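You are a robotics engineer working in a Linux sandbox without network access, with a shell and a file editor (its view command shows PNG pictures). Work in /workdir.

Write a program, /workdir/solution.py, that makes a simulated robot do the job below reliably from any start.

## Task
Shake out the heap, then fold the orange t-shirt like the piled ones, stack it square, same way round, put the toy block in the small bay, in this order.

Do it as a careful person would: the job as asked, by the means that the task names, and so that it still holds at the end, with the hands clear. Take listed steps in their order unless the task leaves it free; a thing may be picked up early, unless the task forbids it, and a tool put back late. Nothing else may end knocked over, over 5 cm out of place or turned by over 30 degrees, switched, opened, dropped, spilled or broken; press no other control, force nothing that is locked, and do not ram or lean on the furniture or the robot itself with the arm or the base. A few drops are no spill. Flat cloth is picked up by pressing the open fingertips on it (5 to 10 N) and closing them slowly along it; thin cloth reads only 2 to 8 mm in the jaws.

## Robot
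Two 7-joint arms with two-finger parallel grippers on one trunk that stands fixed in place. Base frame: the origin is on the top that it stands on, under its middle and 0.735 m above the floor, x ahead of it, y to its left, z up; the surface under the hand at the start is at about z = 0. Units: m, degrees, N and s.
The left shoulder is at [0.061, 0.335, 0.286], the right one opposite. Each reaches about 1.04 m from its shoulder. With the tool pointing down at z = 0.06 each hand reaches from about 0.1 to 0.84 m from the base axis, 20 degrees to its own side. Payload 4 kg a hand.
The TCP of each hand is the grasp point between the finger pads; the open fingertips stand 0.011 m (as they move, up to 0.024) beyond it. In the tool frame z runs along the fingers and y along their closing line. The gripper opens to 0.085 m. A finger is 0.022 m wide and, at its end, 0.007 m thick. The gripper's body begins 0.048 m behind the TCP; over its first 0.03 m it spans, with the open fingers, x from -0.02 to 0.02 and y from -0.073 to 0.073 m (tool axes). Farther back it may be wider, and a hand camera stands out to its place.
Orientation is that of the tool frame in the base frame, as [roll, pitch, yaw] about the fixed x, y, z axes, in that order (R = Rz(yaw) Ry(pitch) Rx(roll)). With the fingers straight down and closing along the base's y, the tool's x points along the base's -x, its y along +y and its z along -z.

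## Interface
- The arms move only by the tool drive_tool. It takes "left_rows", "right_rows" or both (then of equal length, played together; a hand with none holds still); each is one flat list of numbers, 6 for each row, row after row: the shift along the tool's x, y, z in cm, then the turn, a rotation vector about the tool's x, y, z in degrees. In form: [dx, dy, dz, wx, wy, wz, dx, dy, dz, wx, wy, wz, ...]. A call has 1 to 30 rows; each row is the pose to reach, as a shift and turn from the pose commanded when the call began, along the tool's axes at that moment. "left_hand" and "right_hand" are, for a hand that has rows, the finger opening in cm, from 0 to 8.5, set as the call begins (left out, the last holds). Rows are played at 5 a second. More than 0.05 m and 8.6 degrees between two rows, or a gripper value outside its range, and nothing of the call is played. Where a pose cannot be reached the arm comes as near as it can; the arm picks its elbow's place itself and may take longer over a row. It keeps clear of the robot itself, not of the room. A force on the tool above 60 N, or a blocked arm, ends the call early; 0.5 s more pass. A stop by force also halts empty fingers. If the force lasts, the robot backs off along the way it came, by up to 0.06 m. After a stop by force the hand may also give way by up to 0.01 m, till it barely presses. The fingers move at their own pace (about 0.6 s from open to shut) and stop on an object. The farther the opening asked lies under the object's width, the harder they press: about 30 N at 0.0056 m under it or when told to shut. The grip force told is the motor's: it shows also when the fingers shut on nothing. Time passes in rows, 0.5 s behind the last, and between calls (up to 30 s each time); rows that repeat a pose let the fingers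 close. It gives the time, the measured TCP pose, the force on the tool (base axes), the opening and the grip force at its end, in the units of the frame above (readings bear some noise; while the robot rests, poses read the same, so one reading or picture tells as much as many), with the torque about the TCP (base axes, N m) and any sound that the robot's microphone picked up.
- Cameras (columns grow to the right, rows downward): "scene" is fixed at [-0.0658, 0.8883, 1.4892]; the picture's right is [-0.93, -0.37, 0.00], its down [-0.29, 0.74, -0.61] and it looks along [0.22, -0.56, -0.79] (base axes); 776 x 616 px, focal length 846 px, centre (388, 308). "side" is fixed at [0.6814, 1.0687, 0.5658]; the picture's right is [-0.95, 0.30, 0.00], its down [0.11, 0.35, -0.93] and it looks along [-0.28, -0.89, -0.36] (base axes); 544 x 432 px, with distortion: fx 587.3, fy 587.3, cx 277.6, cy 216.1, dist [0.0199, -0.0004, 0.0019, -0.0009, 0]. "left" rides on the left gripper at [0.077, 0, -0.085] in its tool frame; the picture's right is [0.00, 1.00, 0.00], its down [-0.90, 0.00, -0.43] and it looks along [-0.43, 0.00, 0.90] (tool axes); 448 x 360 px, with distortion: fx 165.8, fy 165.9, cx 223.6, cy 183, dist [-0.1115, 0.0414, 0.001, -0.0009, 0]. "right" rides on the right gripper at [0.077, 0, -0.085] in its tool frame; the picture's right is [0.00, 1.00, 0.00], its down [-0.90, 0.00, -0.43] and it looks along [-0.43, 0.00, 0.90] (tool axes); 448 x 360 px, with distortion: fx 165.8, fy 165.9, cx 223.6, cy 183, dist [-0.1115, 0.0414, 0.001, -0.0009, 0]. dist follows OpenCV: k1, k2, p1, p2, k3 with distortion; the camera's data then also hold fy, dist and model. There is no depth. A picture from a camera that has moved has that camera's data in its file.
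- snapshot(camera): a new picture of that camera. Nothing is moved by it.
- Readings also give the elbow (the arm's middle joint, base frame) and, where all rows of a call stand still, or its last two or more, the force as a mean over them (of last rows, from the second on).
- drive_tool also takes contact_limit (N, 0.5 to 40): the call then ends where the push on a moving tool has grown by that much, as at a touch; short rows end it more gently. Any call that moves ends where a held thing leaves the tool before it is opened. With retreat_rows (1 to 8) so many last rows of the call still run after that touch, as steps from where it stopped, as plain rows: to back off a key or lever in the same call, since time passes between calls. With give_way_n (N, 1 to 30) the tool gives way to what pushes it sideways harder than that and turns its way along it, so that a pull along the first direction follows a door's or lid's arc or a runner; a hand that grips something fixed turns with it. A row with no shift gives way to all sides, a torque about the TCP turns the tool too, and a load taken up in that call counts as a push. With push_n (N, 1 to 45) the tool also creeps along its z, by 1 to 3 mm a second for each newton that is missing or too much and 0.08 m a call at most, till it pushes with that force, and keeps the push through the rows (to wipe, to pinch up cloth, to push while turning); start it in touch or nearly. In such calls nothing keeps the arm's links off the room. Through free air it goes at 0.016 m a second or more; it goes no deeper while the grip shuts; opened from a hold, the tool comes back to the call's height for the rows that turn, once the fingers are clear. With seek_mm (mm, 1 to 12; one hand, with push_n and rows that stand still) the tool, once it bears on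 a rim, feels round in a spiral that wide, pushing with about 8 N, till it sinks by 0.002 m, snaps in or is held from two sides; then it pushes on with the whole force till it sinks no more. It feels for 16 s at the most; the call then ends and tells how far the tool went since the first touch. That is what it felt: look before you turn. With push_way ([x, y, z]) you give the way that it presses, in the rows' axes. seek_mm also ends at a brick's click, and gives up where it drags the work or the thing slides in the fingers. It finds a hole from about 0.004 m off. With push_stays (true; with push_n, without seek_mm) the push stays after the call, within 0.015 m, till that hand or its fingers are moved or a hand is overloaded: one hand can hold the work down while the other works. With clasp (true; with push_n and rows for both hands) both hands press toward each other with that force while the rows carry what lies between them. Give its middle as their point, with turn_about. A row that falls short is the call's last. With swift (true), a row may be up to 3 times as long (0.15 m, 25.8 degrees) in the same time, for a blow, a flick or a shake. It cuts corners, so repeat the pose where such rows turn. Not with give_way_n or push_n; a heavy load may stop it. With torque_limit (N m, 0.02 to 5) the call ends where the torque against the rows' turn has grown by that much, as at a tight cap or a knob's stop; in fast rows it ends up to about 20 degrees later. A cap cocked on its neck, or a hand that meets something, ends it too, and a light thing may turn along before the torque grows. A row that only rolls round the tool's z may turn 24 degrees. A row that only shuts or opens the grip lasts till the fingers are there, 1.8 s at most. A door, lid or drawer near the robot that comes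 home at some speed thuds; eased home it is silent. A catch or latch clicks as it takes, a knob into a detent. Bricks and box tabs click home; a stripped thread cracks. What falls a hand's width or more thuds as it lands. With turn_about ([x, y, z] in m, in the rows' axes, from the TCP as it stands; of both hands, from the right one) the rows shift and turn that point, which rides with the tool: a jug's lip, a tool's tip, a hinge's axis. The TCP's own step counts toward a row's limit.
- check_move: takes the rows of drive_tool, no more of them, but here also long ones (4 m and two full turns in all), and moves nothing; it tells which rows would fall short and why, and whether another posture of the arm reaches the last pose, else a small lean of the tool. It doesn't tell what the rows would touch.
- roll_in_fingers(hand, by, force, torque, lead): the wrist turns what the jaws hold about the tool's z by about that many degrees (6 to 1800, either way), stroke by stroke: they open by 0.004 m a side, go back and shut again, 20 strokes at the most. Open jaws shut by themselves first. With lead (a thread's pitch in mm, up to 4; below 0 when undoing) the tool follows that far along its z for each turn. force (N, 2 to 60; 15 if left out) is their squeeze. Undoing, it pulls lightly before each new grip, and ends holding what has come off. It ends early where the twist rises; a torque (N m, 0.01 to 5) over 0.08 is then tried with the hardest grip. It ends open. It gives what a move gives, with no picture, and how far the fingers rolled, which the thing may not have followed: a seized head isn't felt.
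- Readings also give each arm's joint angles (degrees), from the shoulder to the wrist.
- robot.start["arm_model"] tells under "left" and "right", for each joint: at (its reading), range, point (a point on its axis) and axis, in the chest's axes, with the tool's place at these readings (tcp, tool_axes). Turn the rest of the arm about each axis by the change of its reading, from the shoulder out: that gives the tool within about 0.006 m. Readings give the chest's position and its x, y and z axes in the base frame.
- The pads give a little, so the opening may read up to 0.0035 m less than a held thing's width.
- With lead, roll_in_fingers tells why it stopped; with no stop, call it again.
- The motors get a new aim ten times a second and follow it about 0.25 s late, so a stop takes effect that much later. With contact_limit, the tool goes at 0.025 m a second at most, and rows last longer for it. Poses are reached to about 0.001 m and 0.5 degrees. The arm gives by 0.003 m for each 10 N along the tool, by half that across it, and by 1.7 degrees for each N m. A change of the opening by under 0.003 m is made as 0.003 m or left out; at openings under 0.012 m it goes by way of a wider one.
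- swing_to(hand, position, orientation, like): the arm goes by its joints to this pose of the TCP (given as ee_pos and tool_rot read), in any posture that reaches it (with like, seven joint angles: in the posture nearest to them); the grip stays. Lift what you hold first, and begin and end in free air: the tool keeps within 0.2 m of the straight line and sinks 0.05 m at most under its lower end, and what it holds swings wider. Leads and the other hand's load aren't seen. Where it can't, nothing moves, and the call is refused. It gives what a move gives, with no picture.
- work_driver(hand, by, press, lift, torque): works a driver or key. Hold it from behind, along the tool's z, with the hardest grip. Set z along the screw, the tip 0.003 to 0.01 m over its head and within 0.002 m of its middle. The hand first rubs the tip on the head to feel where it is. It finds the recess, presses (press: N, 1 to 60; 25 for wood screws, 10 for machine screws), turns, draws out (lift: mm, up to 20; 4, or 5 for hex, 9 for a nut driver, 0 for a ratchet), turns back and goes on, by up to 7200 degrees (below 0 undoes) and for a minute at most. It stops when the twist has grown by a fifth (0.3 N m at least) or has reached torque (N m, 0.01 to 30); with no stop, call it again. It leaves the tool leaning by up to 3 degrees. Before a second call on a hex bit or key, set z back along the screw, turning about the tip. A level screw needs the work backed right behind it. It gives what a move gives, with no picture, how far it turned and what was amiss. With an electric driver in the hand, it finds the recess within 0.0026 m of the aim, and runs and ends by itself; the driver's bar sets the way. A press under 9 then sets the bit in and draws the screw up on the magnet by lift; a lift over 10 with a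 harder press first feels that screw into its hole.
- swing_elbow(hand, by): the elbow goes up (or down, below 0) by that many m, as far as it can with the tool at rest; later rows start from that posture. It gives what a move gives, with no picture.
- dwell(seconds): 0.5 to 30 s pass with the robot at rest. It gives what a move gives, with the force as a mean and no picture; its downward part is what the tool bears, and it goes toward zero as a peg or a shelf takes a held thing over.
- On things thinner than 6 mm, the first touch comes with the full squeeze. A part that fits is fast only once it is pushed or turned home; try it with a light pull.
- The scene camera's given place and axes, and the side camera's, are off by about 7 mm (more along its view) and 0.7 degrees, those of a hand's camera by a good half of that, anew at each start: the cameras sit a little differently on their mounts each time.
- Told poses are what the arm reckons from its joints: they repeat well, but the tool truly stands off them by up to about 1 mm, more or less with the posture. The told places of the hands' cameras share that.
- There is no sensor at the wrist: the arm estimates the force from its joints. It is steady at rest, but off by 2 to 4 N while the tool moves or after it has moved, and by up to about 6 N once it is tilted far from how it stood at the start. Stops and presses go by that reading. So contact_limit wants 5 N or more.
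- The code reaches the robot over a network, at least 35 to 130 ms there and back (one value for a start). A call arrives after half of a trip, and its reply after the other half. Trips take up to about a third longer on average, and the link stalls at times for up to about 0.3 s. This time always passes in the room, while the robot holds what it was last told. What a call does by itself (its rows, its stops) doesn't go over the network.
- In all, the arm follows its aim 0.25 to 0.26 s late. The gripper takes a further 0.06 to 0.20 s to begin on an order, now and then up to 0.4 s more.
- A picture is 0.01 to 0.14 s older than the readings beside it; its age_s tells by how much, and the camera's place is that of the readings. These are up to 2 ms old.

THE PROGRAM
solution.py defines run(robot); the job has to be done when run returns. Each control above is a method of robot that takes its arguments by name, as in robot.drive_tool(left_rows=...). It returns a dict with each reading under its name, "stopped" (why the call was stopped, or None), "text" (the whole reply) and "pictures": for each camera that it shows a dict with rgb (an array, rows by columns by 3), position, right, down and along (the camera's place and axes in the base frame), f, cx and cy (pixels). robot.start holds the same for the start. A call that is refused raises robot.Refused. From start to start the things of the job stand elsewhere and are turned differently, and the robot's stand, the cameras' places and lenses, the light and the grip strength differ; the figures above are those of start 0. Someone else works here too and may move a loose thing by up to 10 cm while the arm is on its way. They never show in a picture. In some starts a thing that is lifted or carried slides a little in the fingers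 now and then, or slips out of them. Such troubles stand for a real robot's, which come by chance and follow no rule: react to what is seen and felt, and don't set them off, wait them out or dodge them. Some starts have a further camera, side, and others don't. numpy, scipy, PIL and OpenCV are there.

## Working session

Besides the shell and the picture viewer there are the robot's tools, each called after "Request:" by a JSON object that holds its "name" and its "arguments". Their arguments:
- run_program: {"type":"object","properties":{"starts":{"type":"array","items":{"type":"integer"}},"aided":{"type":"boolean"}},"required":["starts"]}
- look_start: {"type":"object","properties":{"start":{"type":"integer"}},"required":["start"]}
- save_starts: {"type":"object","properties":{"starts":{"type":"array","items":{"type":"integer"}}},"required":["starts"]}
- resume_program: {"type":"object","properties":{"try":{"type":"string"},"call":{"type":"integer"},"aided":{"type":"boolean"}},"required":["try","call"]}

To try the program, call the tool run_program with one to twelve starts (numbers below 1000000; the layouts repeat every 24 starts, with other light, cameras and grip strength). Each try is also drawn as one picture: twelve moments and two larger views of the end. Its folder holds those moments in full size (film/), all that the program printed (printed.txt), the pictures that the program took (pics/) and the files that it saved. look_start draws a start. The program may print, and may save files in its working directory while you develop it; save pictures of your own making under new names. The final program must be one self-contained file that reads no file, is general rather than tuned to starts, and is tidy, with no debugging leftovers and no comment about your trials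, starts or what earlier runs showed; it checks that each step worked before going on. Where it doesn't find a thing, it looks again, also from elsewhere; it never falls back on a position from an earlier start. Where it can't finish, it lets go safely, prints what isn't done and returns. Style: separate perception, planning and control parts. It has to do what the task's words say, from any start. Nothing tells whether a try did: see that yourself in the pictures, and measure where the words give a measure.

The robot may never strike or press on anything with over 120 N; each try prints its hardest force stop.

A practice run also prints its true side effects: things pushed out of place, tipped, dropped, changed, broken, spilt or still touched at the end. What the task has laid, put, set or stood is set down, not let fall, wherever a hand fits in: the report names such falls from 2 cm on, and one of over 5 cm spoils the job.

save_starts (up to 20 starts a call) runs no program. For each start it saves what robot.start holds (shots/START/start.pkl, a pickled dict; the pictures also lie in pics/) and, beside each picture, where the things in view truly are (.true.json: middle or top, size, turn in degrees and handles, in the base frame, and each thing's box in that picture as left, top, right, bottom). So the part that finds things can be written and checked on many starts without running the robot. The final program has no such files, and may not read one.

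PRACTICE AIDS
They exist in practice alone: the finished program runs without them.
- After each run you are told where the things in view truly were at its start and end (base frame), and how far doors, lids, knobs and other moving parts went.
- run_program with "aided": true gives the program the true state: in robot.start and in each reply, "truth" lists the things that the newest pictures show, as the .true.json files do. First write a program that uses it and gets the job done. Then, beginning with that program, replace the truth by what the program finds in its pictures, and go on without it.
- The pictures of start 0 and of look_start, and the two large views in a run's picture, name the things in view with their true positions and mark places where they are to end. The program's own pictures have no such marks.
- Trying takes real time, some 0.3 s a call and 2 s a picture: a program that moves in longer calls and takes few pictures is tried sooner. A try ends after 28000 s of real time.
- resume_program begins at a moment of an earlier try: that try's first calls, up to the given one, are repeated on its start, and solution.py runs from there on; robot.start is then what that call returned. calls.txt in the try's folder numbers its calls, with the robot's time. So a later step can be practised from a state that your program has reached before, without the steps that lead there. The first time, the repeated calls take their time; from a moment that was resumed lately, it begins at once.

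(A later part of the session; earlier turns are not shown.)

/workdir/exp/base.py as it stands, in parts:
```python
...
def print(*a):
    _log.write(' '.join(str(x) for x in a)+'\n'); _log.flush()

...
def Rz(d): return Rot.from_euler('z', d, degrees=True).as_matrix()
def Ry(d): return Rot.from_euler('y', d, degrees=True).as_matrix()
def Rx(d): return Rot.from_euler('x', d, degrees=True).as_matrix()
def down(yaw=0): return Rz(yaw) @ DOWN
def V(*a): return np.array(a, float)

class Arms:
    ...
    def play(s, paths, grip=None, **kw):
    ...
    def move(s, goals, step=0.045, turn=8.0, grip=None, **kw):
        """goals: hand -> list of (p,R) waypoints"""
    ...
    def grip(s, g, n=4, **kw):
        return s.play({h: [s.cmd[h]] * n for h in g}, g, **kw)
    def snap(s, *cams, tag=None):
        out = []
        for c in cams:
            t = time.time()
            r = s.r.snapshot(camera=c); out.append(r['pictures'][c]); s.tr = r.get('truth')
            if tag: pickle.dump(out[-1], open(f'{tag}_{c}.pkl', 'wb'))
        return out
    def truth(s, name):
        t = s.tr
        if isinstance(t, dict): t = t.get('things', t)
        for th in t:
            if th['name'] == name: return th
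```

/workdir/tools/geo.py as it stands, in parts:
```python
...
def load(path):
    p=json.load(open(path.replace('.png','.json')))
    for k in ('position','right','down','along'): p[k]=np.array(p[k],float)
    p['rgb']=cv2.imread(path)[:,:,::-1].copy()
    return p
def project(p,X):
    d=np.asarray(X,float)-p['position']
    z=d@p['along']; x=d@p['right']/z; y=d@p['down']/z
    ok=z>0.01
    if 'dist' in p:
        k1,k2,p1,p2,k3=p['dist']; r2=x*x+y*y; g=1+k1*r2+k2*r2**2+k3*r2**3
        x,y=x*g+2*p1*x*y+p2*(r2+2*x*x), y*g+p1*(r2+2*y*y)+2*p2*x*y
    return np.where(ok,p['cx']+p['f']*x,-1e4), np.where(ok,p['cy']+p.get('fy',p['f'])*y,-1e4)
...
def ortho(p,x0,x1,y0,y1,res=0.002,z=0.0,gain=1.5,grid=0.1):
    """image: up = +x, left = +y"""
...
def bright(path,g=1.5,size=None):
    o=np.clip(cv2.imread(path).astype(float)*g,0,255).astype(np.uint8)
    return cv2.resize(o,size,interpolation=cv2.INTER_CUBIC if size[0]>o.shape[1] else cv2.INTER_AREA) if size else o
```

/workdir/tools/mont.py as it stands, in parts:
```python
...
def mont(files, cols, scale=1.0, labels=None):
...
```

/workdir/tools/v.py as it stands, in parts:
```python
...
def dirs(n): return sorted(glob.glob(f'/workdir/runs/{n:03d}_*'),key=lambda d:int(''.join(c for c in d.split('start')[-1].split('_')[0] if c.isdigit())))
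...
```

View /workdir/out/a.png

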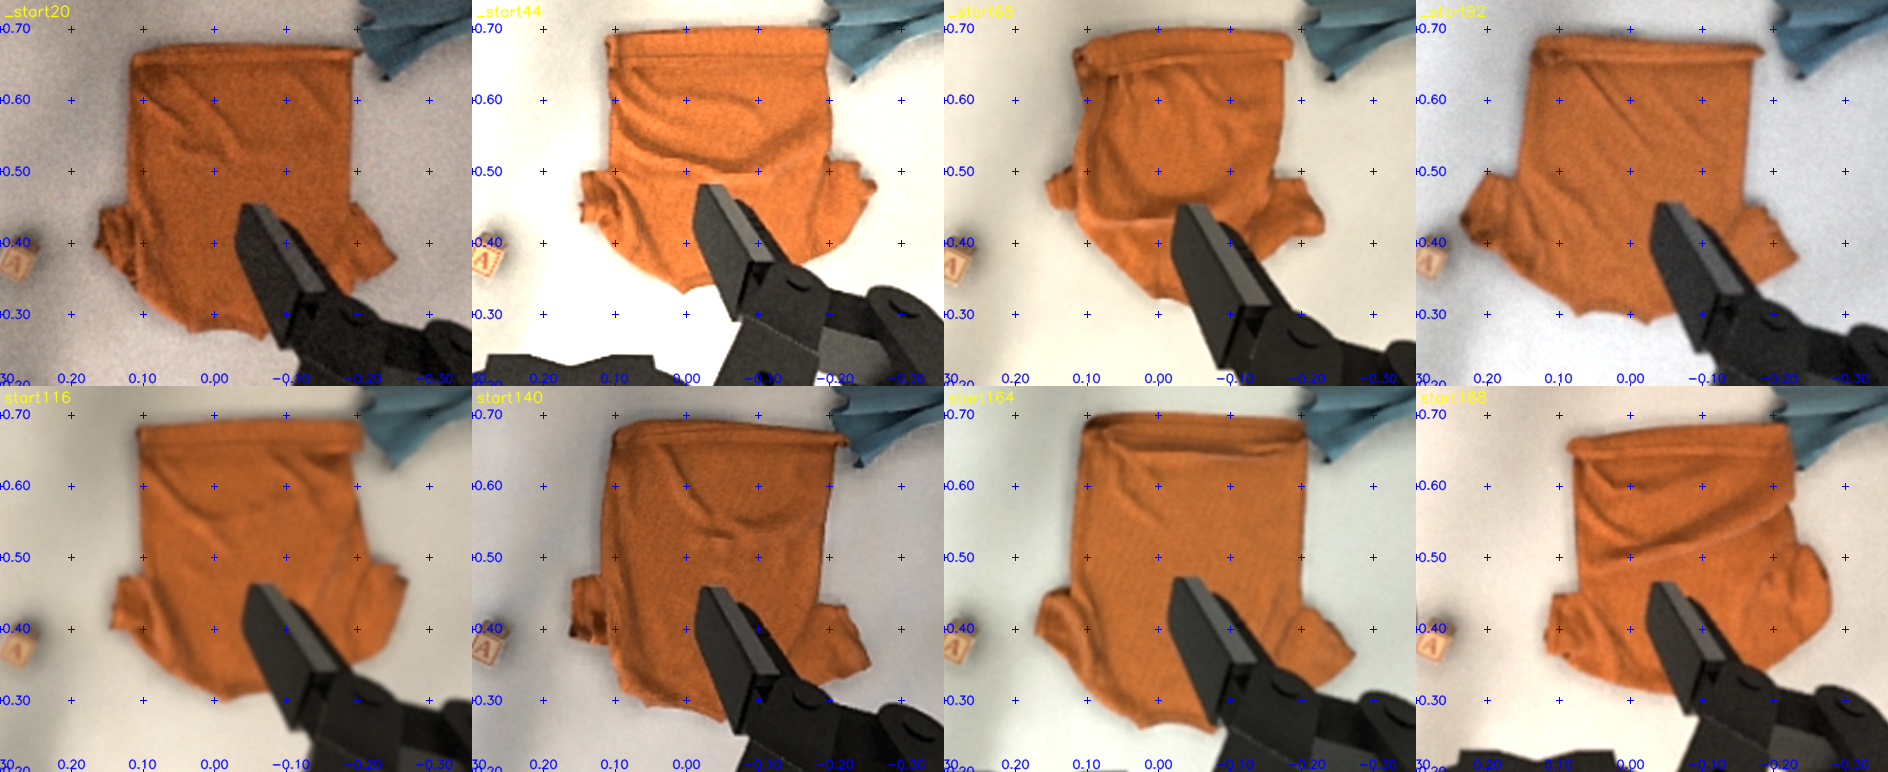

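View /workdir/out/b.png

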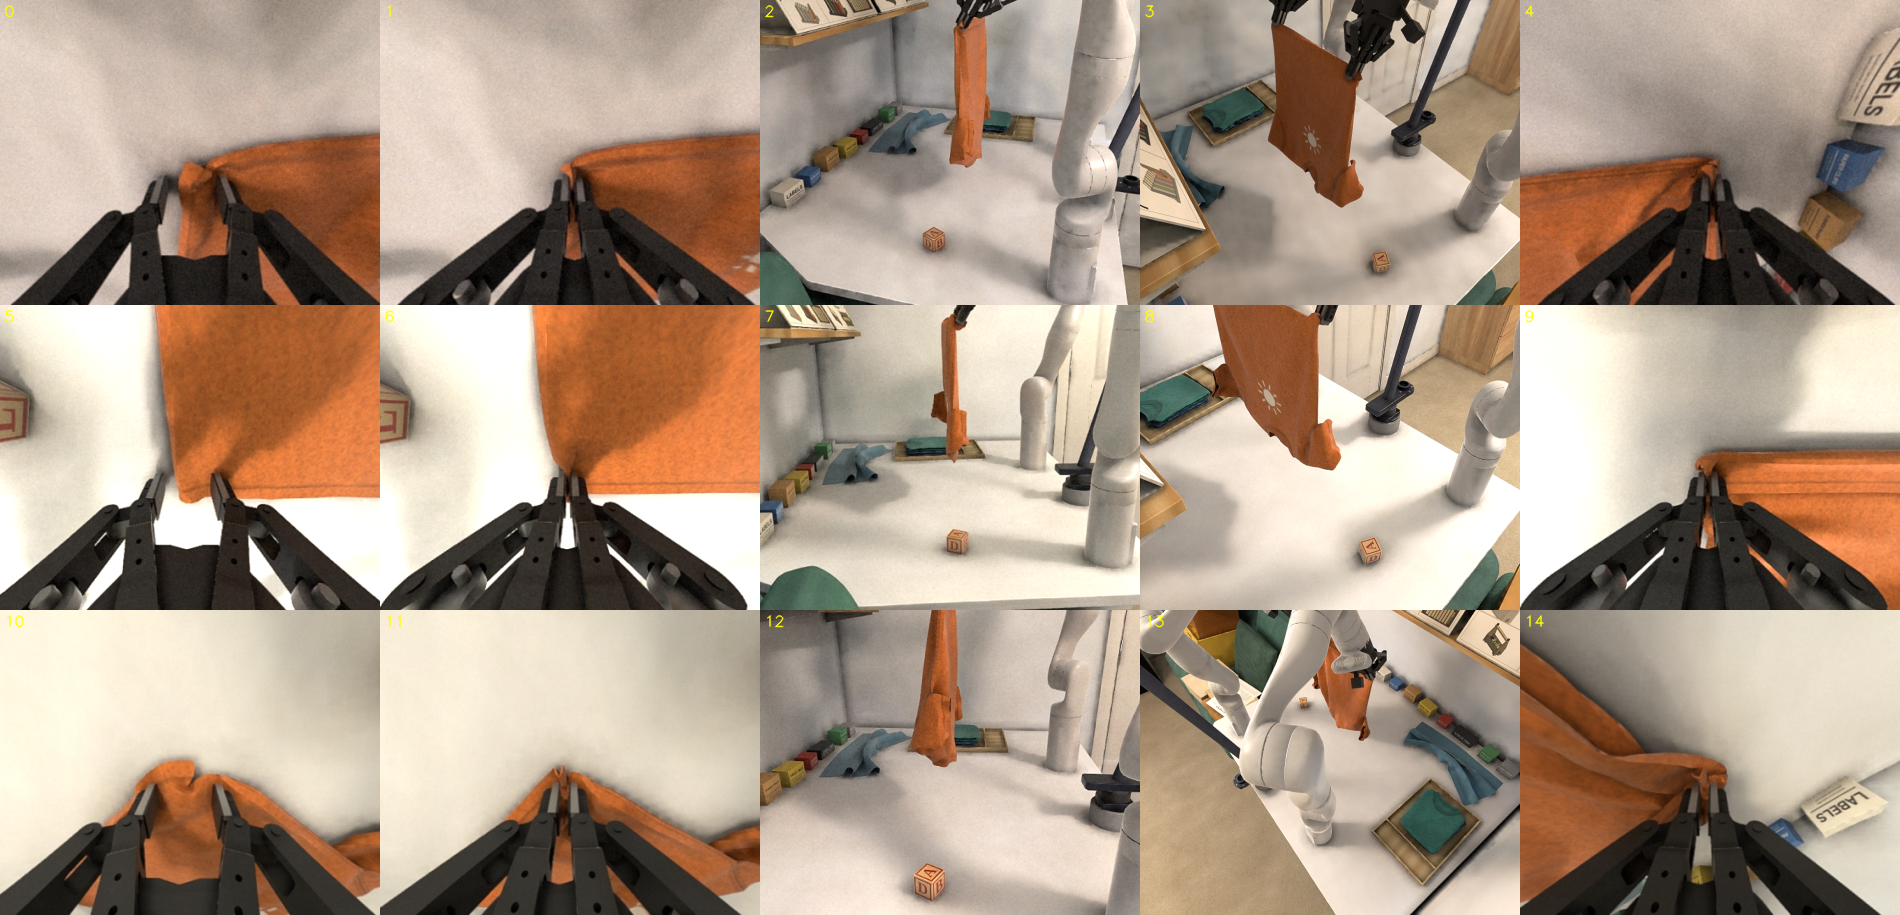

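```bash
cd /workdir; python3 - <<'EOF'
from tools.v import *
ds=dirs(6)
ims=[]
for d in ds[:4]:
    a=ortho(pk(d+'/s1_left.pkl'),0.44,0.68,-0.3,0.3,0.0007); b=ortho(pk(d+'/s1_right.pkl'),0.44,0.68,-0.3,0.3,0.0007)
    a[:,a.shape[1]//2:]=b[:,a.shape[1]//2:]; ims.append(a)
cv2.imwrite('out/a.png',mont(ims,2,1))
P='runs/005_start20/pics/'
cv2.imwrite('out/b.png',mont([bright(P+f,1.5,(448,360)) for f in ('004_left.png','008_left.png','012_left.png','024_left.png','005_right.png','009_right.png','013_right.png','025_right.png')],4))
EOF
```

```text
(no output)
```

View /workdir/out/a.png

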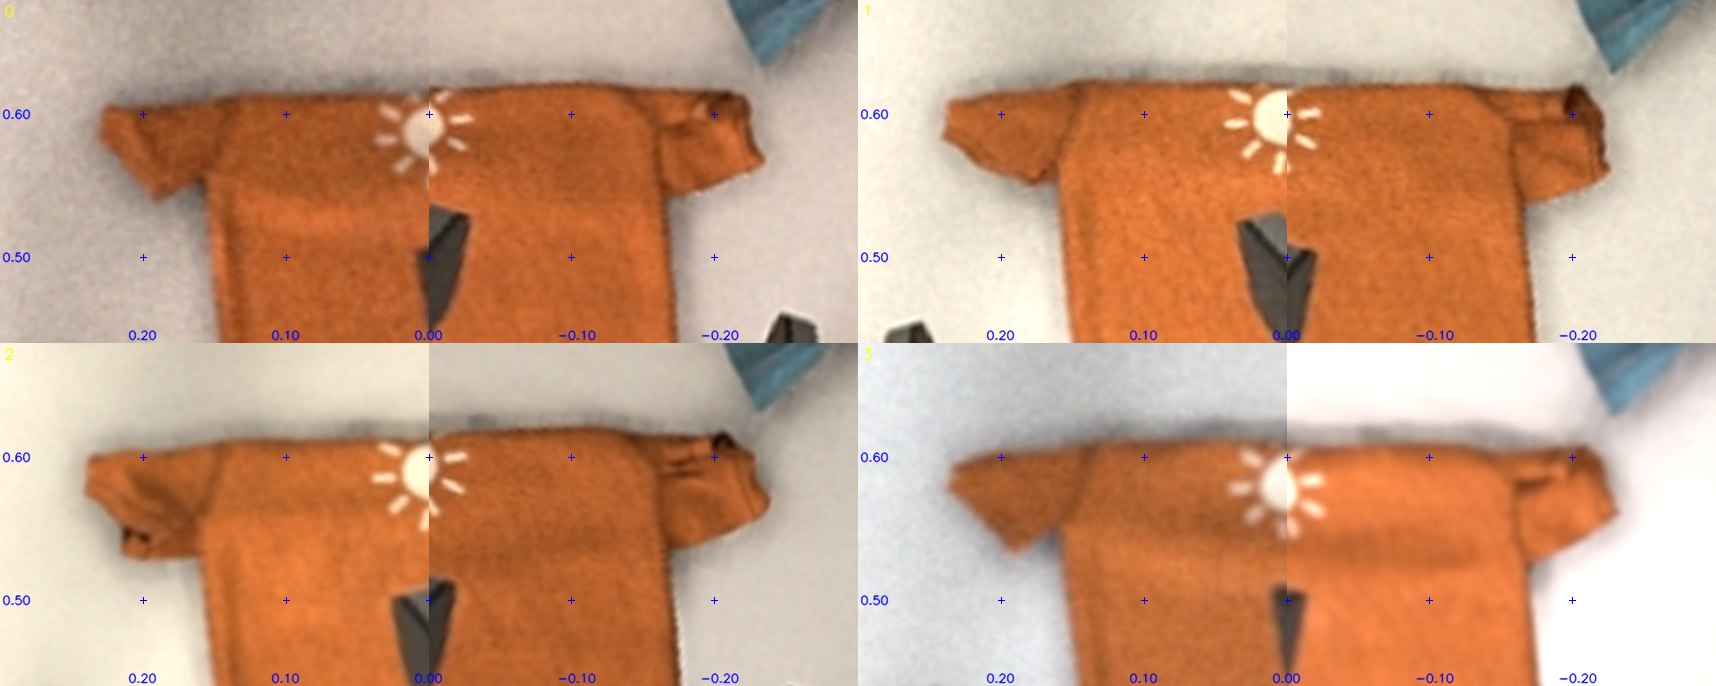

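View /workdir/out/b.png

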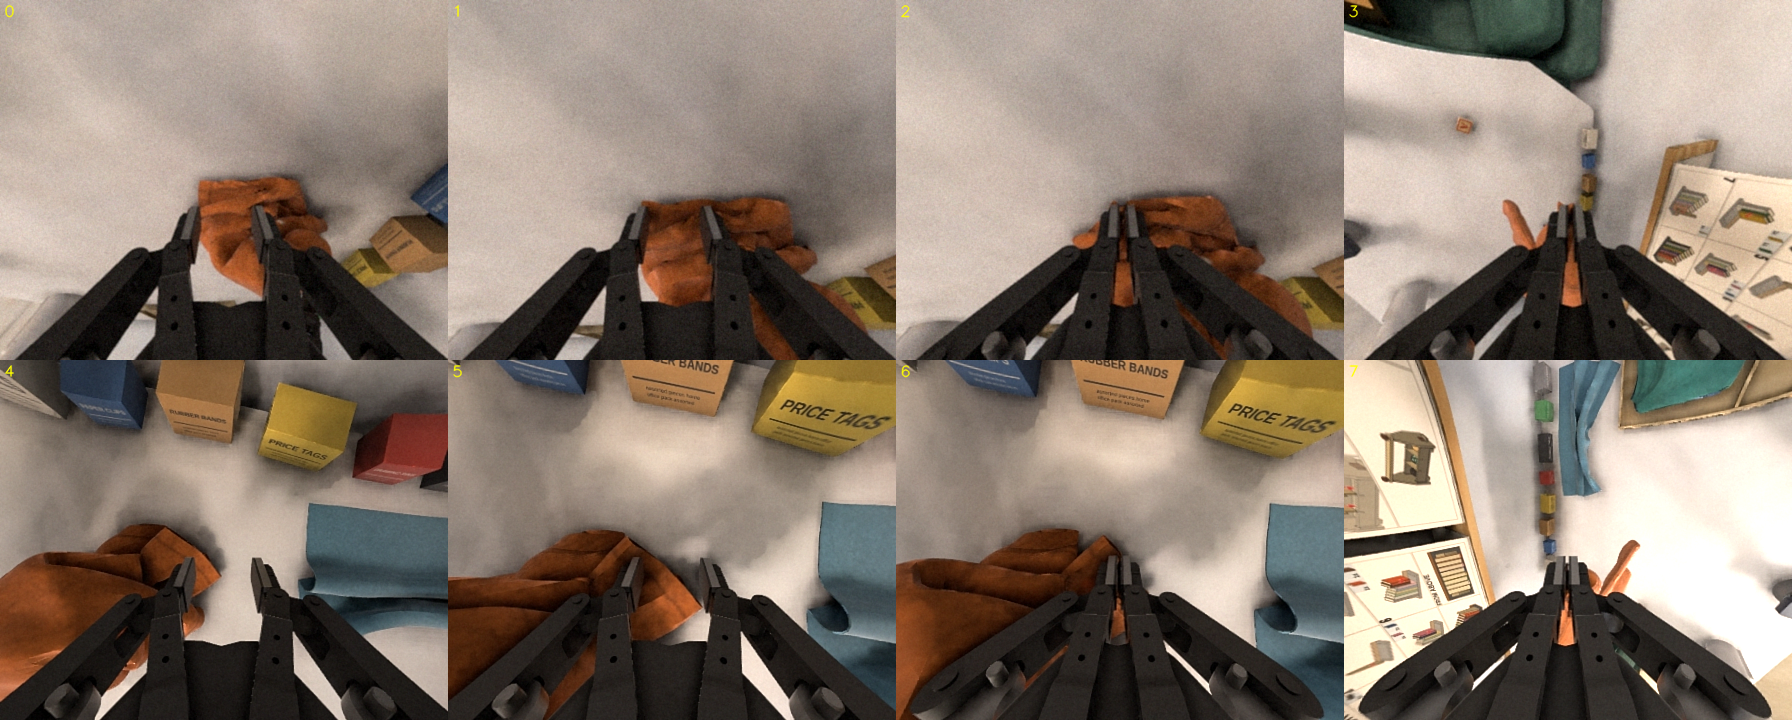

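```bash
cd /workdir; cat >> exp/base.py <<'EOF'
def U(a): return V(math.cos(math.radians(a)), math.sin(math.radians(a)), 0)
def Z(z): return V(0, 0, z)
def tool(yaw, lean=0, toward=0):
    """fingers point 'lean' degrees off the vertical toward heading 'toward'"""
    return Rot.from_rotvec(-U(toward + 90) * math.radians(lean)).as_matrix() @ down(yaw)
def ext(w): return 0.024 - (0.0569 - math.sqrt(0.0572**2 - (w / 2 - 0.0055)**2))
def variant():
    return int(re.search(r'start(\d+)', os.getcwd()).group(1)) // 24 % 12
def show(A, tag):
    t = A.truth('orange t-shirt'); print(tag, t and (t['own_corners'], t['neck'], t['lies_open'], t['top_z']))
def look(A, tag, grip=8.5):
    A.move({'left': [(A.cmd['left'][0] + Z(0.06), None), (V(0.42, 0.1, 0.36), tool(180, 25, 0))], 'right': [(A.cmd['right'][0] + Z(0.06), None), (V(0.42, -0.22, 0.36), tool(180, 25, 0))]})
    A.snap('left', 'right', tag=tag); show(A, tag)
def heap_up(A, th, C):
    sh = A.truth('orange t-shirt'); c = np.array(sh['centre']); c[2] = 0
    n = np.array(sh['neck']) - c; a = math.degrees(math.atan2(n[1], n[0]))
    def H(x, y, z): return c + Rz(a) @ V(x, y, z)
    pr = (0.088, -0.074); pl = (-0.074, 0.078)
    GL = Rx(-15) @ down(276 + a); GR = Rz(12) @ Ry(-25) @ down(-180)
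    A.move({'left': [(V(0.45, 0.25, 0.25), down(130)), (V(0.45, 0.2, 0.2), down(200)), (H(pl[0], pl[1] + 0.03, 0.09), GL)] + [(H(*pl, z), None) for z in (0.07, 0.045, 0.033, 0.0245)],
            'right': [(V(0.45, -0.25, 0.25), down(-100)), (V(0.5, -0.2, 0.2), GR), (H(pr[0], pr[1] - 0.03, 0.09), GR)] + [(H(*pr, z), None) for z in (0.07, 0.045, 0.033, 0.0245)]}, grip={'left': 3.5, 'right': 4.0})
    A.grip({'left': 0, 'right': 0}, n=1)
    u, v = U(th), U(th + 90); w = 0.225
    def pair(seq, w=w):
        return {'left': [(C + s * u + w * v + Z(z), tool(250 + th, t, th)) for s, z, t in seq], 'right': [(C + s * u - w * v + Z(z), tool(110 + th, t, th)) for s, z, t in seq]}
    g = pair([(0.0, 0.42, 40)])
    A.move({'left': [(H(*pl, 0.07), None), (V(0.45, 0.15, 0.2), None)] + g['left'], 'right': [(H(*pr, 0.07), None), (V(0.54, -0.15, 0.2), None)] + g['right']})
    A.play(pair([(0.05, 0.47, 40), (-0.04, 0.39, 40), (0.05, 0.47, 45), (-0.02, 0.40, 50), (0.06, 0.37, 55), (0.15, 0.35, 55), (0.22, 0.34, 55), (0.22, 0.34, 55)]), swift=True)
    A.move(pair([(-0.08, 0.06, 20), (-0.11, 0.035, 20)]))
    g = pair([(-0.11, 0.036, 20), (-0.11, 0.037, 20)]); g2 = pair([(-0.11, 0.034, 20), (-0.11, 0.06, 20)], w + 0.04)
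    A.move({h: g[h] + g2[h] for h in g}, grip={'left': 4, 'right': 4})
EOF
cat > exp/e4.py <<'EOF'
def run(robot):
    A = Arms(robot); k = variant()
    mode, ht = [('rake', 0.0035), ('rake', 0.0055), ('rake', 0.008), ('pinch', 0.003), ('pinch', 0.006), ('pinch', 0.009)][k % 6]
    fold = k // 6
    print('variant', mode, ht, fold)
    th = 35; C = V(0.46, 0, 0); u, v = U(th), U(th + 90)
    heap_up(A, th, C)
    look(A, 's1')
    t = A.truth('orange t-shirt'); nk = np.array(t['neck']); nk[2] = 0
    sl = np.array(t['own_corners'][2:]).mean(0); sl[2] = 0
    L = (nk - sl) @ u
    RL, RR = tool(180 + th, 15, th), tool(180 + th, 15, th)
    if mode == 'rake':
        e = ext(0.06) * math.cos(math.radians(15)) + 0.003 + ht
        seq = [(0.04, 0.08), (0.04, e + 0.01), (0.04, e), (-2 * L - 0.06, e), (-2 * L - 0.06, 0.06)]
        A.move({'left': [(nk + s * u + 0.085 * v + Z(z), RL) for s, z in seq], 'right': [(nk + s * u - 0.085 * v + Z(z), RR) for s, z in seq]}, grip={'left': 6, 'right': 6}, step=0.035)
    else:
        RL, RR = tool(270 + th, 10, th - 90), tool(90 + th, 10, th + 90)
        e = ext(0.035) + 0.002 + ht
        def pair(seq): return {'left': [(nk + s * u + 0.085 * v + Z(z), RL) for s, z in seq], 'right': [(nk + s * u - 0.085 * v + Z(z), RR) for s, z in seq]}
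        A.move(pair([(-0.01, 0.1), (-0.01, e + 0.01), (-0.01, e)]), grip={'left': 3.5, 'right': 3.5})
        A.grip({'left': 0, 'right': 0}, n=1)
        A.snap('left', tag='p0')
        A.move(pair([(-0.04, 0.08), (-L, 0.10), (-2 * L + 0.01, 0.06), (-2 * L - 0.01, 0.03)]))
        A.move(pair([(-2 * L - 0.011, 0.029), (-2 * L - 0.012, 0.028), (-2 * L - 0.06, 0.028)]), grip={'left': 2, 'right': 2}, step=0.03)
    look(A, 's2')
    t = A.truth('orange t-shirt'); oc = np.array(t['own_corners']); oc[:, 2] = 0
    hem = sorted(oc[:2], key=lambda p: -p @ v); tips = sorted(oc[2:], key=lambda p: -p @ v)
    hm = (hem[0] + hem[1]) / 2; tm = (tips[0] + tips[1]) / 2
    u = (hm - tm) / np.linalg.norm(hm - tm); th = math.degrees(math.atan2(u[1], u[0])); v = U(th + 90)
    for side in (0, 1):
        n = v if side == 0 else -v
        nang = th + 90 if side == 0 else th - 90
        ph, pt = hem[side] - 0.018 * u - 0.004 * n, tips[side] + 0.012 * u - 0.002 * n
        rh, rt = (ph - hm) @ n - 0.088, (pt - hm) @ n - 0.088
        lean = 15
        e = ext(0.035) * math.cos(math.radians(lean)) + 0.003 - 0.0008
        RH, RT = tool(180 + th, lean, th), tool(180 + th, lean, th)
        if side == 0: RT = tool(180 + th, 0, th)
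        et = e if side else ext(0.035) - 0.0008
        A.move({'left': [(ph + Z(z), RH) for z in (0.09, 0.04, e + 0.006, e)], 'right': [(pt + Z(z), RT) for z in (0.09, 0.04, et + 0.006, et)]}, grip={'left': 3.5, 'right': 3.5})
        A.snap('left', 'right', tag=f'g{side}')
        A.grip({'left': 0, 'right': 0}, n=1)
        def arc(p, r, R):
            out = []
            for a in np.linspace(0, 180, 9)[1:]:
                tilt = (30 if fold else 0) * max(0, a - 60) / 120
                Rr = Rot.from_rotvec(-U(nang + 90) * math.radians(tilt)).as_matrix() @ R
                tip = p - r * n + (r - 0.014) * math.cos(math.radians(a)) * n + 0.014 * n * (1 - a / 180) + Z(0.65 * r * math.sin(math.radians(a)) + 0.009 * a / 180)
                out.append((tip - Rr[:, 2] * 0.024 + Z(0.003), Rr))
            return out
        A.move({'left': arc(ph, rh, RH), 'right': arc(pt, rt, RT)})
        A.snap('left', 'right', tag=f'r{side}')
        A.move({h: [(A.cmd[h][0] - d * n, None) for d in (0.001, 0.002, 0.025, 0.05)] for h in A.cmd}, grip={'left': 1.6, 'right': 1.6})
        if side == 1: look(A, 's3')
        else: A.move({h: (A.cmd[h][0] + Z(0.06), None) for h in A.cmd})
EOF
cat exp/base.py exp/e4.py > solution.py
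```

```text
(no output)
```

Request:
{"name": "run_program", "arguments": {"starts": [20,44,68,236,260,284], "aided": true}}

```text
start 20: the program crashed; ended at 23 s after 5 calls; force stops 1, the hardest at 60 N; side effects: child tee is still touched; picture: runs/007_start20/film.png
truly, at the start (base frame, m): orange t-shirt middle [0.633, 0.013, 0.032], its own corners (two of the hem, then the upper outer ends) [[0.555, 0.001, 0.001], [0.626, 0.016, 0.001], [0.691, -0.081, 0.001], [0.572, 0.084, 0.001]], the middle of its top edge [0.719, -0.003, 0.005], 20% lying open; toy block middle [0.387, 0.272, 0.02], turned -116.0 degrees; small bay top [0.267, -0.573, 0.005], turned -87.0 degrees; folded teal t-shirt middle [0.437, -0.561, 0.036], turned -86.0 degrees; blue towel middle [0.727, -0.417, 0.01], its own corners [[0.596, -0.601, 0.001], [0.817, -0.64, 0.001], [0.802, -0.189, 0.001], [0.628, -0.227, 0.001]], 59% lying open; folded blue t-shirt middle [0.451, -0.566, 0.015], turned -89.0 degrees; memory tray middle [0.406, -0.566, 0.009], turned -87.0 degrees
truly, at the end (base frame, m): orange t-shirt middle [0.639, 0.114, 0.217], its own corners (two of the hem, then the upper outer ends) [[0.558, 0.207, 0.012], [0.741, -0.029, 0.04], [0.757, -0.065, 0.308], [0.52, 0.297, 0.319]], the middle of its top edge [0.643, 0.138, 0.215], 16% lying open; toy block middle [0.387, 0.272, 0.02], turned -116.0 degrees; small bay top [0.267, -0.573, 0.005], turned -87.0 degrees; packet of rubber bands middle [0.879, -0.04, 0.03], turned -90.0 degrees; packet of price tags middle [0.871, -0.153, 0.025], turned -93.0 degrees; packet of paper clips middle [0.875, 0.073, 0.021], turned -87.0 degrees; packet of drawing pins middle [0.875, -0.266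, 0.021], turned -87.0 degrees; packet of labels middle [0.871, 0.182, 0.025], turned -93.0 degrees
stopped

start 44: the program crashed; ended at 23 s after 5 calls; force stops 1, the hardest at 60 N; side effects: child tee is still touched; picture: runs/007_start44/film.png
truly, at the start (base frame, m): orange t-shirt middle [0.633, 0.013, 0.032], its own corners (two of the hem, then the upper outer ends) [[0.555, 0.001, 0.001], [0.626, 0.016, 0.001], [0.691, -0.081, 0.001], [0.572, 0.084, 0.001]], the middle of its top edge [0.719, -0.003, 0.005], 20% lying open; toy block middle [0.387, 0.272, 0.02], turned -116.0 degrees; small bay top [0.267, -0.573, 0.005], turned -87.0 degrees; folded teal t-shirt middle [0.437, -0.561, 0.036], turned -86.0 degrees; folded blue t-shirt middle [0.451, -0.566, 0.015], turned -89.0 degrees; memory tray middle [0.406, -0.566, 0.009], turned -87.0 degrees; blue towel middle [0.727, -0.417, 0.01], its own corners [[0.596, -0.601, 0.001], [0.817, -0.64, 0.001], [0.802, -0.189, 0.001], [0.628, -0.227, 0.001]], 59% lying open
truly, at the end (base frame, m): orange t-shirt middle [0.641, 0.113, 0.216], its own corners (two of the hem, then the upper outer ends) [[0.586, 0.224, 0.012], [0.741, -0.027, 0.038], [0.755, -0.069, 0.308], [0.522, 0.294, 0.321]], the middle of its top edge [0.631, 0.128, 0.212], 15% lying open; toy block middle [0.387, 0.272, 0.02], turned -116.0 degrees; small bay top [0.267, -0.573, 0.005], turned -87.0 degrees; packet of rubber bands middle [0.879, -0.04, 0.03], turned -90.0 degrees; packet of price tags middle [0.871, -0.153, 0.025], turned -93.0 degrees; packet of paper clips middle [0.875, 0.073, 0.021], turned -87.0 degrees; packet of drawing pins middle [0.875, -0.266, 0.021], turned -87.0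 degrees; packet of labels middle [0.871, 0.182, 0.025], turned -93.0 degrees
stopped

start 68: the program crashed; ended at 24 s after 5 calls; force stops 1, the hardest at 60 N; side effects: child tee is still touched; picture: runs/007_start68/film.png
truly, at the start (base frame, m): orange t-shirt middle [0.633, 0.013, 0.032], its own corners (two of the hem, then the upper outer ends) [[0.555, 0.001, 0.001], [0.626, 0.016, 0.001], [0.691, -0.081, 0.001], [0.572, 0.084, 0.001]], the middle of its top edge [0.719, -0.003, 0.005], 20% lying open; toy block middle [0.387, 0.272, 0.02], turned -116.0 degrees; small bay top [0.267, -0.573, 0.005], turned -87.0 degrees; folded teal t-shirt middle [0.437, -0.561, 0.036], turned -86.0 degrees; folded blue t-shirt middle [0.451, -0.566, 0.015], turned -89.0 degrees; memory tray middle [0.406, -0.566, 0.009], turned -87.0 degrees; blue towel middle [0.727, -0.417, 0.01], its own corners [[0.596, -0.601, 0.001], [0.817, -0.64, 0.001], [0.802, -0.189, 0.001], [0.628, -0.227, 0.001]], 59% lying open
truly, at the end (base frame, m): orange t-shirt middle [0.641, 0.115, 0.215], its own corners (two of the hem, then the upper outer ends) [[0.581, 0.237, 0.016], [0.737, -0.018, 0.033], [0.76, -0.066, 0.306], [0.521, 0.298, 0.315]], the middle of its top edge [0.628, 0.128, 0.21], 15% lying open; toy block middle [0.387, 0.272, 0.02], turned -116.0 degrees; small bay top [0.267, -0.573, 0.005], turned -87.0 degrees; packet of rubber bands middle [0.879, -0.04, 0.03], turned -90.0 degrees; packet of price tags middle [0.871, -0.153, 0.025], turned -93.0 degrees; packet of paper clips middle [0.875, 0.073, 0.021], turned -87.0 degrees; packet of drawing pins middle [0.875, -0.266, 0.021], turned -87.0 degrees; packet of labels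 middle [0.871, 0.182, 0.025], turned -93.0 degrees
stopped

start 236: the program crashed; ended at 23 s after 5 calls; force stops 1, the hardest at 60 N; side effects: child tee is still touched; picture: runs/007_start236/film.png
truly, at the start (base frame, m): orange t-shirt middle [0.633, 0.013, 0.032], its own corners (two of the hem, then the upper outer ends) [[0.555, 0.001, 0.001], [0.626, 0.016, 0.001], [0.691, -0.081, 0.001], [0.572, 0.084, 0.001]], the middle of its top edge [0.719, -0.003, 0.005], 20% lying open; toy block middle [0.387, 0.272, 0.02], turned -116.0 degrees; small bay top [0.267, -0.573, 0.005], turned -87.0 degrees; blue towel middle [0.727, -0.417, 0.01], its own corners [[0.596, -0.601, 0.001], [0.817, -0.64, 0.001], [0.802, -0.189, 0.001], [0.628, -0.227, 0.001]], 59% lying open; folded teal t-shirt middle [0.437, -0.561, 0.036], turned -86.0 degrees; folded blue t-shirt middle [0.451, -0.566, 0.015], turned -89.0 degrees; memory tray middle [0.406, -0.566, 0.009], turned -87.0 degrees
truly, at the end (base frame, m): orange t-shirt middle [0.659, 0.124, 0.221], its own corners (two of the hem, then the upper outer ends) [[0.59, 0.225, 0.015], [0.756, -0.02, 0.045], [0.769, -0.058, 0.313], [0.54, 0.309, 0.318]], the middle of its top edge [0.667, 0.152, 0.215], 16% lying open; toy block middle [0.387, 0.272, 0.02], turned -116.0 degrees; small bay top [0.267, -0.573, 0.005], turned -87.0 degrees; packet of rubber bands middle [0.879, -0.04, 0.03], turned -90.0 degrees; packet of price tags middle [0.871, -0.153, 0.025], turned -93.0 degrees; packet of paper clips middle [0.875, 0.073, 0.021], turned -87.0 degrees; packet of drawing pins middle [0.875, -0.266, 0.021], turned -87.0 degrees; packet of labels middle [0.871, 0.182, 0.025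], turned -93.0 degrees
stopped

start 260: the program crashed; ended at 27 s after 5 calls; force stops 1, the hardest at 60 N; side effects: child tee is still touched; picture: runs/007_start260/film.png
truly, at the start (base frame, m): orange t-shirt middle [0.633, 0.013, 0.032], its own corners (two of the hem, then the upper outer ends) [[0.555, 0.001, 0.001], [0.626, 0.016, 0.001], [0.691, -0.081, 0.001], [0.572, 0.084, 0.001]], the middle of its top edge [0.719, -0.003, 0.005], 20% lying open; toy block middle [0.387, 0.272, 0.02], turned -116.0 degrees; small bay top [0.267, -0.573, 0.005], turned -87.0 degrees; folded teal t-shirt middle [0.437, -0.561, 0.036], turned -86.0 degrees; folded blue t-shirt middle [0.451, -0.566, 0.015], turned -89.0 degrees; blue towel middle [0.727, -0.417, 0.01], its own corners [[0.596, -0.601, 0.001], [0.817, -0.64, 0.001], [0.802, -0.189, 0.001], [0.628, -0.227, 0.001]], 59% lying open; memory tray middle [0.406, -0.566, 0.009], turned -87.0 degrees
truly, at the end (base frame, m): orange t-shirt middle [0.639, 0.111, 0.214], its own corners (two of the hem, then the upper outer ends) [[0.564, 0.205, 0.01], [0.734, -0.035, 0.039], [0.75, -0.066, 0.307], [0.52, 0.291, 0.318]], the middle of its top edge [0.635, 0.132, 0.205], 16% lying open; toy block middle [0.387, 0.272, 0.02], turned -116.0 degrees; small bay top [0.267, -0.573, 0.005], turned -87.0 degrees; packet of rubber bands middle [0.879, -0.04, 0.03], turned -90.0 degrees; packet of price tags middle [0.871, -0.153, 0.025], turned -93.0 degrees; packet of paper clips middle [0.875, 0.073, 0.021], turned -87.0 degrees; packet of drawing pins middle [0.875, -0.266, 0.021], turned -87.0 degrees; packet of labels middle [0.871, 0.182, 0.025], turned -93.0 degrees
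stopped

start 284: the program crashed; ended at 23 s after 5 calls; force stops 1, the hardest at 60 N; side effects: child tee is still touched; picture: runs/007_start284/film.png
truly, at the start (base frame, m): orange t-shirt middle [0.633, 0.013, 0.032], its own corners (two of the hem, then the upper outer ends) [[0.555, 0.001, 0.001], [0.626, 0.016, 0.001], [0.691, -0.081, 0.001], [0.572, 0.084, 0.001]], the middle of its top edge [0.719, -0.003, 0.005], 20% lying open; toy block middle [0.387, 0.272, 0.02], turned -116.0 degrees; small bay top [0.267, -0.573, 0.005], turned -87.0 degrees; folded teal t-shirt middle [0.437, -0.561, 0.036], turned -86.0 degrees; blue towel middle [0.727, -0.417, 0.01], its own corners [[0.596, -0.601, 0.001], [0.817, -0.64, 0.001], [0.802, -0.189, 0.001], [0.628, -0.227, 0.001]], 59% lying open; folded blue t-shirt middle [0.451, -0.566, 0.015], turned -89.0 degrees; memory tray middle [0.406, -0.566, 0.009], turned -87.0 degrees
truly, at the end (base frame, m): orange t-shirt middle [0.639, 0.113, 0.219], its own corners (two of the hem, then the upper outer ends) [[0.555, 0.207, 0.013], [0.732, -0.035, 0.042], [0.757, -0.069, 0.306], [0.519, 0.298, 0.319]], the middle of its top edge [0.63, 0.133, 0.213], 16% lying open; toy block middle [0.387, 0.272, 0.02], turned -116.0 degrees; small bay top [0.267, -0.573, 0.005], turned -87.0 degrees; packet of rubber bands middle [0.879, -0.04, 0.03], turned -90.0 degrees; packet of price tags middle [0.871, -0.153, 0.025], turned -93.0 degrees; packet of paper clips middle [0.875, 0.073, 0.021], turned -87.0 degrees; packet of drawing pins middle [0.875, -0.266, 0.021], turned -87.0 degrees; packet of labels middle [0.871, 0.182, 0.025], turned -93.0 degrees
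stopped
```

```bash
cd /workdir; for d in runs/007*; do echo $d; grep -E "^(variant|s1|s2|s3)|\['" $d/log.txt | cut -c1-200; done; python3 - <<'EOF'
from tools.v import *
ds=dirs(7); ims=[]; lab=[]
for t in ('s1','s2','s3'):
    for d in ds:
        f=d+f'/{t}_left.pkl'
        ims.append(ortho(pk(f),0.16,0.76,-0.3,0.3,0.0019) if os.path.exists(f) else np.zeros((9,9,3),np.uint8)); lab.append(d[-8:]+t)
cv2.imwrite('out/a.png',mont(ims,6,1,lab))
EOF
```

```text
runs/007_start20
variant rake 0.0035 0
       ['stops so far: 1, the hardest at 60 N', 'stopped in row 8 (right hand): the force on the tool passed its limit at 60 N (the readings are from after the stop); the commanded pose is now the mea
runs/007_start236
variant pinch 0.003 1
       ['stops so far: 1, the hardest at 60 N', 'stopped in row 8 (right hand): the force on the tool passed its limit at 60 N (the readings are from after the stop); the commanded pose is now the mea
runs/007_start260
variant pinch 0.006 1
       ['stops so far: 1, the hardest at 60 N', 'stopped in row 8 (right hand): the force on the tool passed its limit at 60 N (the readings are from after the stop); the commanded pose is now the mea
runs/007_start284
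variant pinch 0.009 1
       ['stops so far: 1, the hardest at 60 N', 'stopped in row 8 (right hand): the force on the tool passed its limit at 60 N (the readings are from after the stop); the commanded pose is now the mea
runs/007_start44
variant rake 0.0055 0
       ['stops so far: 1, the hardest at 60 N', 'stopped in row 8 (right hand): the force on the tool passed its limit at 60 N (the readings are from after the stop); the commanded pose is now the mea
runs/007_start68
variant rake 0.008 0
       ['stops so far: 1, the hardest at 60 N', 'stopped in row 8 (right hand): the force on the tool passed its limit at 60 N (the readings are from after the stop); the commanded pose is now the mea
```

View /workdir/out/a.png

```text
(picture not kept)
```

```bash
cd /workdir; tail -4 runs/007_start20/log.txt | cut -c1-200; python3 - <<'EOF'
from tools.v import *
ims=[bright('runs/007_start20/film/'+sorted(os.listdir('runs/007_start20/film'))[-1],1.5,(544,432))]+[bright(f'shots/{i}/pics/000_side.png',1.6) for i in (17,20,7,3,13)]
cv2.imwrite('out/a.png',mont(ims,3))
for i in (17,20,7,3,13): print(i,load(f'shots/{i}/pics/000_side.png')['position'])
EOF
```

```text
   call 8 rows, t 23.1 real 117.6 stopped stopped in row 8 (right hand): the force on the tool passed its limit at 60 N (the readings are from after the stop); the commanded pose is now the measured o
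      left [0.4908 0.2961 0.3404] err 0.0249 F [2.0, -0.3, 2.2] w 0.0023 26.7 [-77.8, -21.6, -94.8, 119.7, 44.5, 34.5, -161.1]
      right [ 0.7493 -0.0718  0.3411] err 0.0242 F [-1.5, 2.1, 0.3] w 0.0028 26.9 [6.8, 30.4, -10.0, 84.3, -43.7, 18.6, -12.1]
       ['stops so far: 1, the hardest at 60 N', 'stopped in row 8 (right hand): the force on the tool passed its limit at 60 N (the readings are from after the stop); the commanded pose is now the mea
17 [0.4259 0.7748 0.365 ]
20 [0.1137 1.0616 0.6398]
7 [-0.456   1.0022  0.6268]
3 [-0.4169  1.5204  0.5957]
13 [0.3328 1.4485 0.7874]
```

View /workdir/out/a.png

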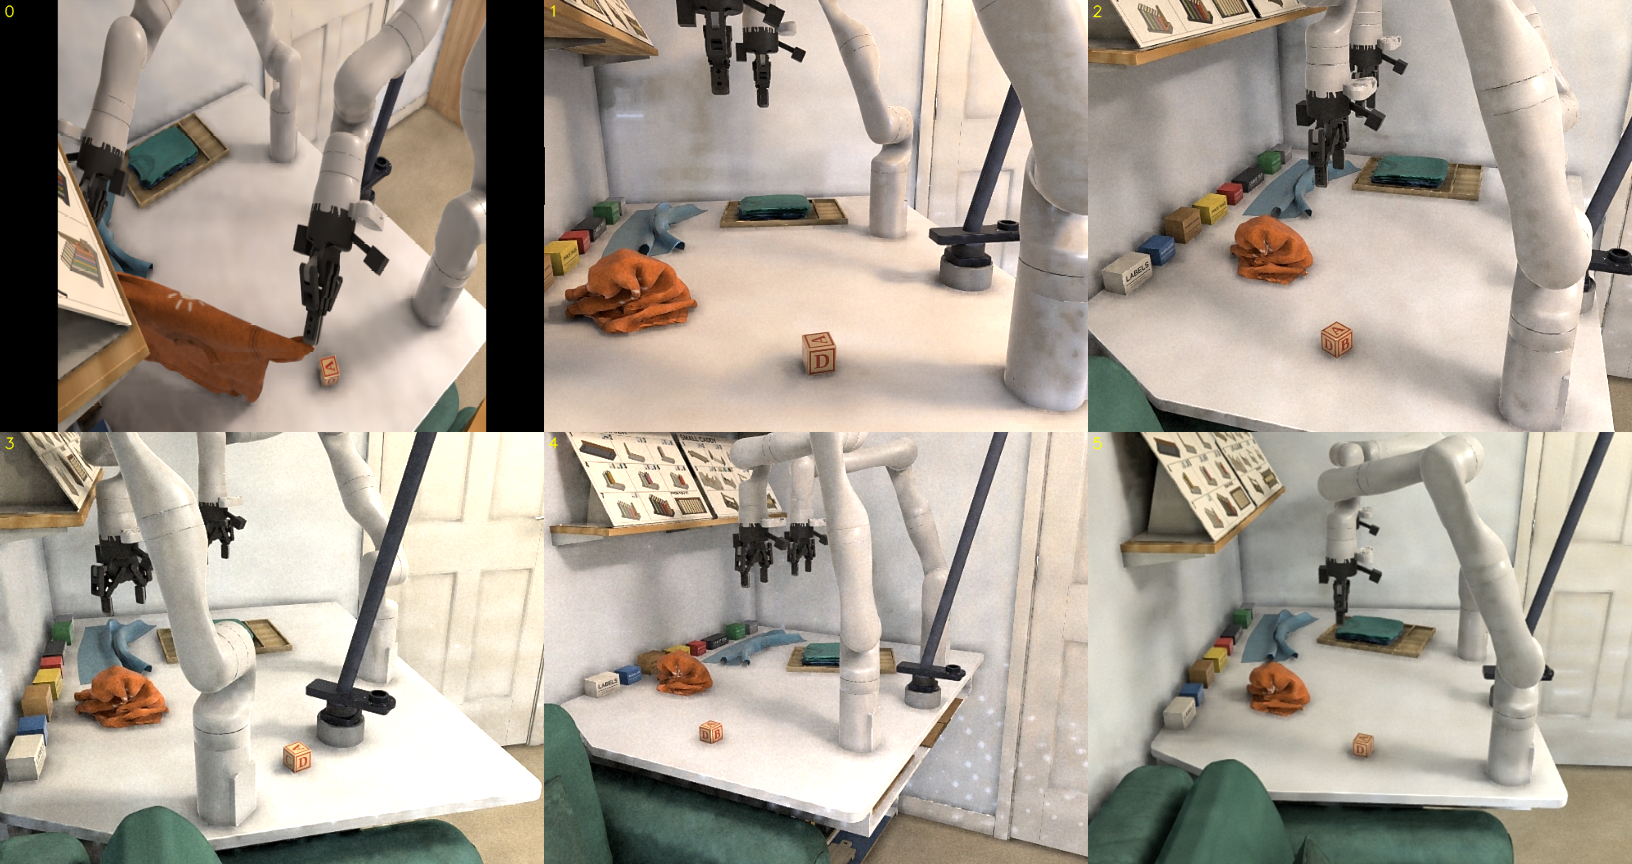

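```bash
cd /workdir; python3 - <<'EOF'
from tools.v import *
from scipy.spatial.transform import Rotation as Rot
ims=[]
sph=[((0,0,-0.085),0.04),((0,0,-0.14),0.045),((0,0,-0.2),0.047),((0,0,-0.255),0.047),((0,0,-0.31),0.055),((0.09,0,-0.098),0.027),((0.06,0.025,-0.17),0.028),((0.06,-0.025,-0.17),0.028),((-0.045,0,-0.115),0.027),((0,0.05,-0.075),0.025),((0,-0.05,-0.075),0.025)]
for i,c in ((17,'side'),(5,'scene'),(11,'scene')):
    s=pk(f'shots/{i}/start.pkl'); p=s['pictures'][c]; o=rgb(p)
    k=2; o=cv2.resize(o,None,fx=k,fy=k,interpolation=cv2.INTER_CUBIC)
    for h in ('right','left'):
        t=np.array(s[h+'_ee_pos']); R=Rot.from_euler('xyz',s[h+'_tool_rot'],degrees=True).as_matrix()
        for q,r in sph:
            X=t+R@q; u,v=project(p,X); cv2.circle(o,(int(u*k),int(v*k)),int(k*p['f']*r/((X-p['position'])@p['along'])),(0,255,0),1)
    u,v=project(p,t); u=int(max(u*k-350,0)); ims.append(o[:700,u:u+620])
cv2.imwrite('out/a.png',mont(ims,3))
def tri(obs):
    A=np.zeros((3,3)); b=np.zeros(3)
    for o,d in obs:
        M=np.eye(3)-np.outer(d,d); A+=M; b+=M@o
    return np.linalg.solve(A,b)
# shelf front edge: intersect rays with x = const planes
for i,off,pts in ((17,0.67,[(657-544,54),(626-544,52),(560-544,25)]),(20,0.72,[(1137-1088,64),(1137-1088,52),(1320-1088,14)]),(13,0.72,[(1215-1088,553-432),(1215-1088,543-432)])):
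    p=load(f'shots/{i}/pics/000_side.png')
    for u,v in pts:
        d=ray(p,u,v); print(i,(p['position']+d*(off-p['position'][0])/d[0]).round(3))
a=load('shots/20/pics/000_side.png'); b=load('shots/13/pics/000_side.png')
print(tri([(a['position'],ray(a,49,64)),(b['position']+[0,0.05,0],ray(b,127,121))]))
EOF
```

```text
17 [ 0.67  -0.695  0.466]
17 [ 0.67  -0.315  0.443]
17 [0.67  0.049 0.451]
20 [0.72  0.256 0.471]
20 [0.72  0.251 0.488]
20 [ 0.72  -0.577  0.466]
13 [0.72  0.19  0.462]
13 [0.72  0.182 0.483]
[0.7106659  0.26918655 0.47153723]
```

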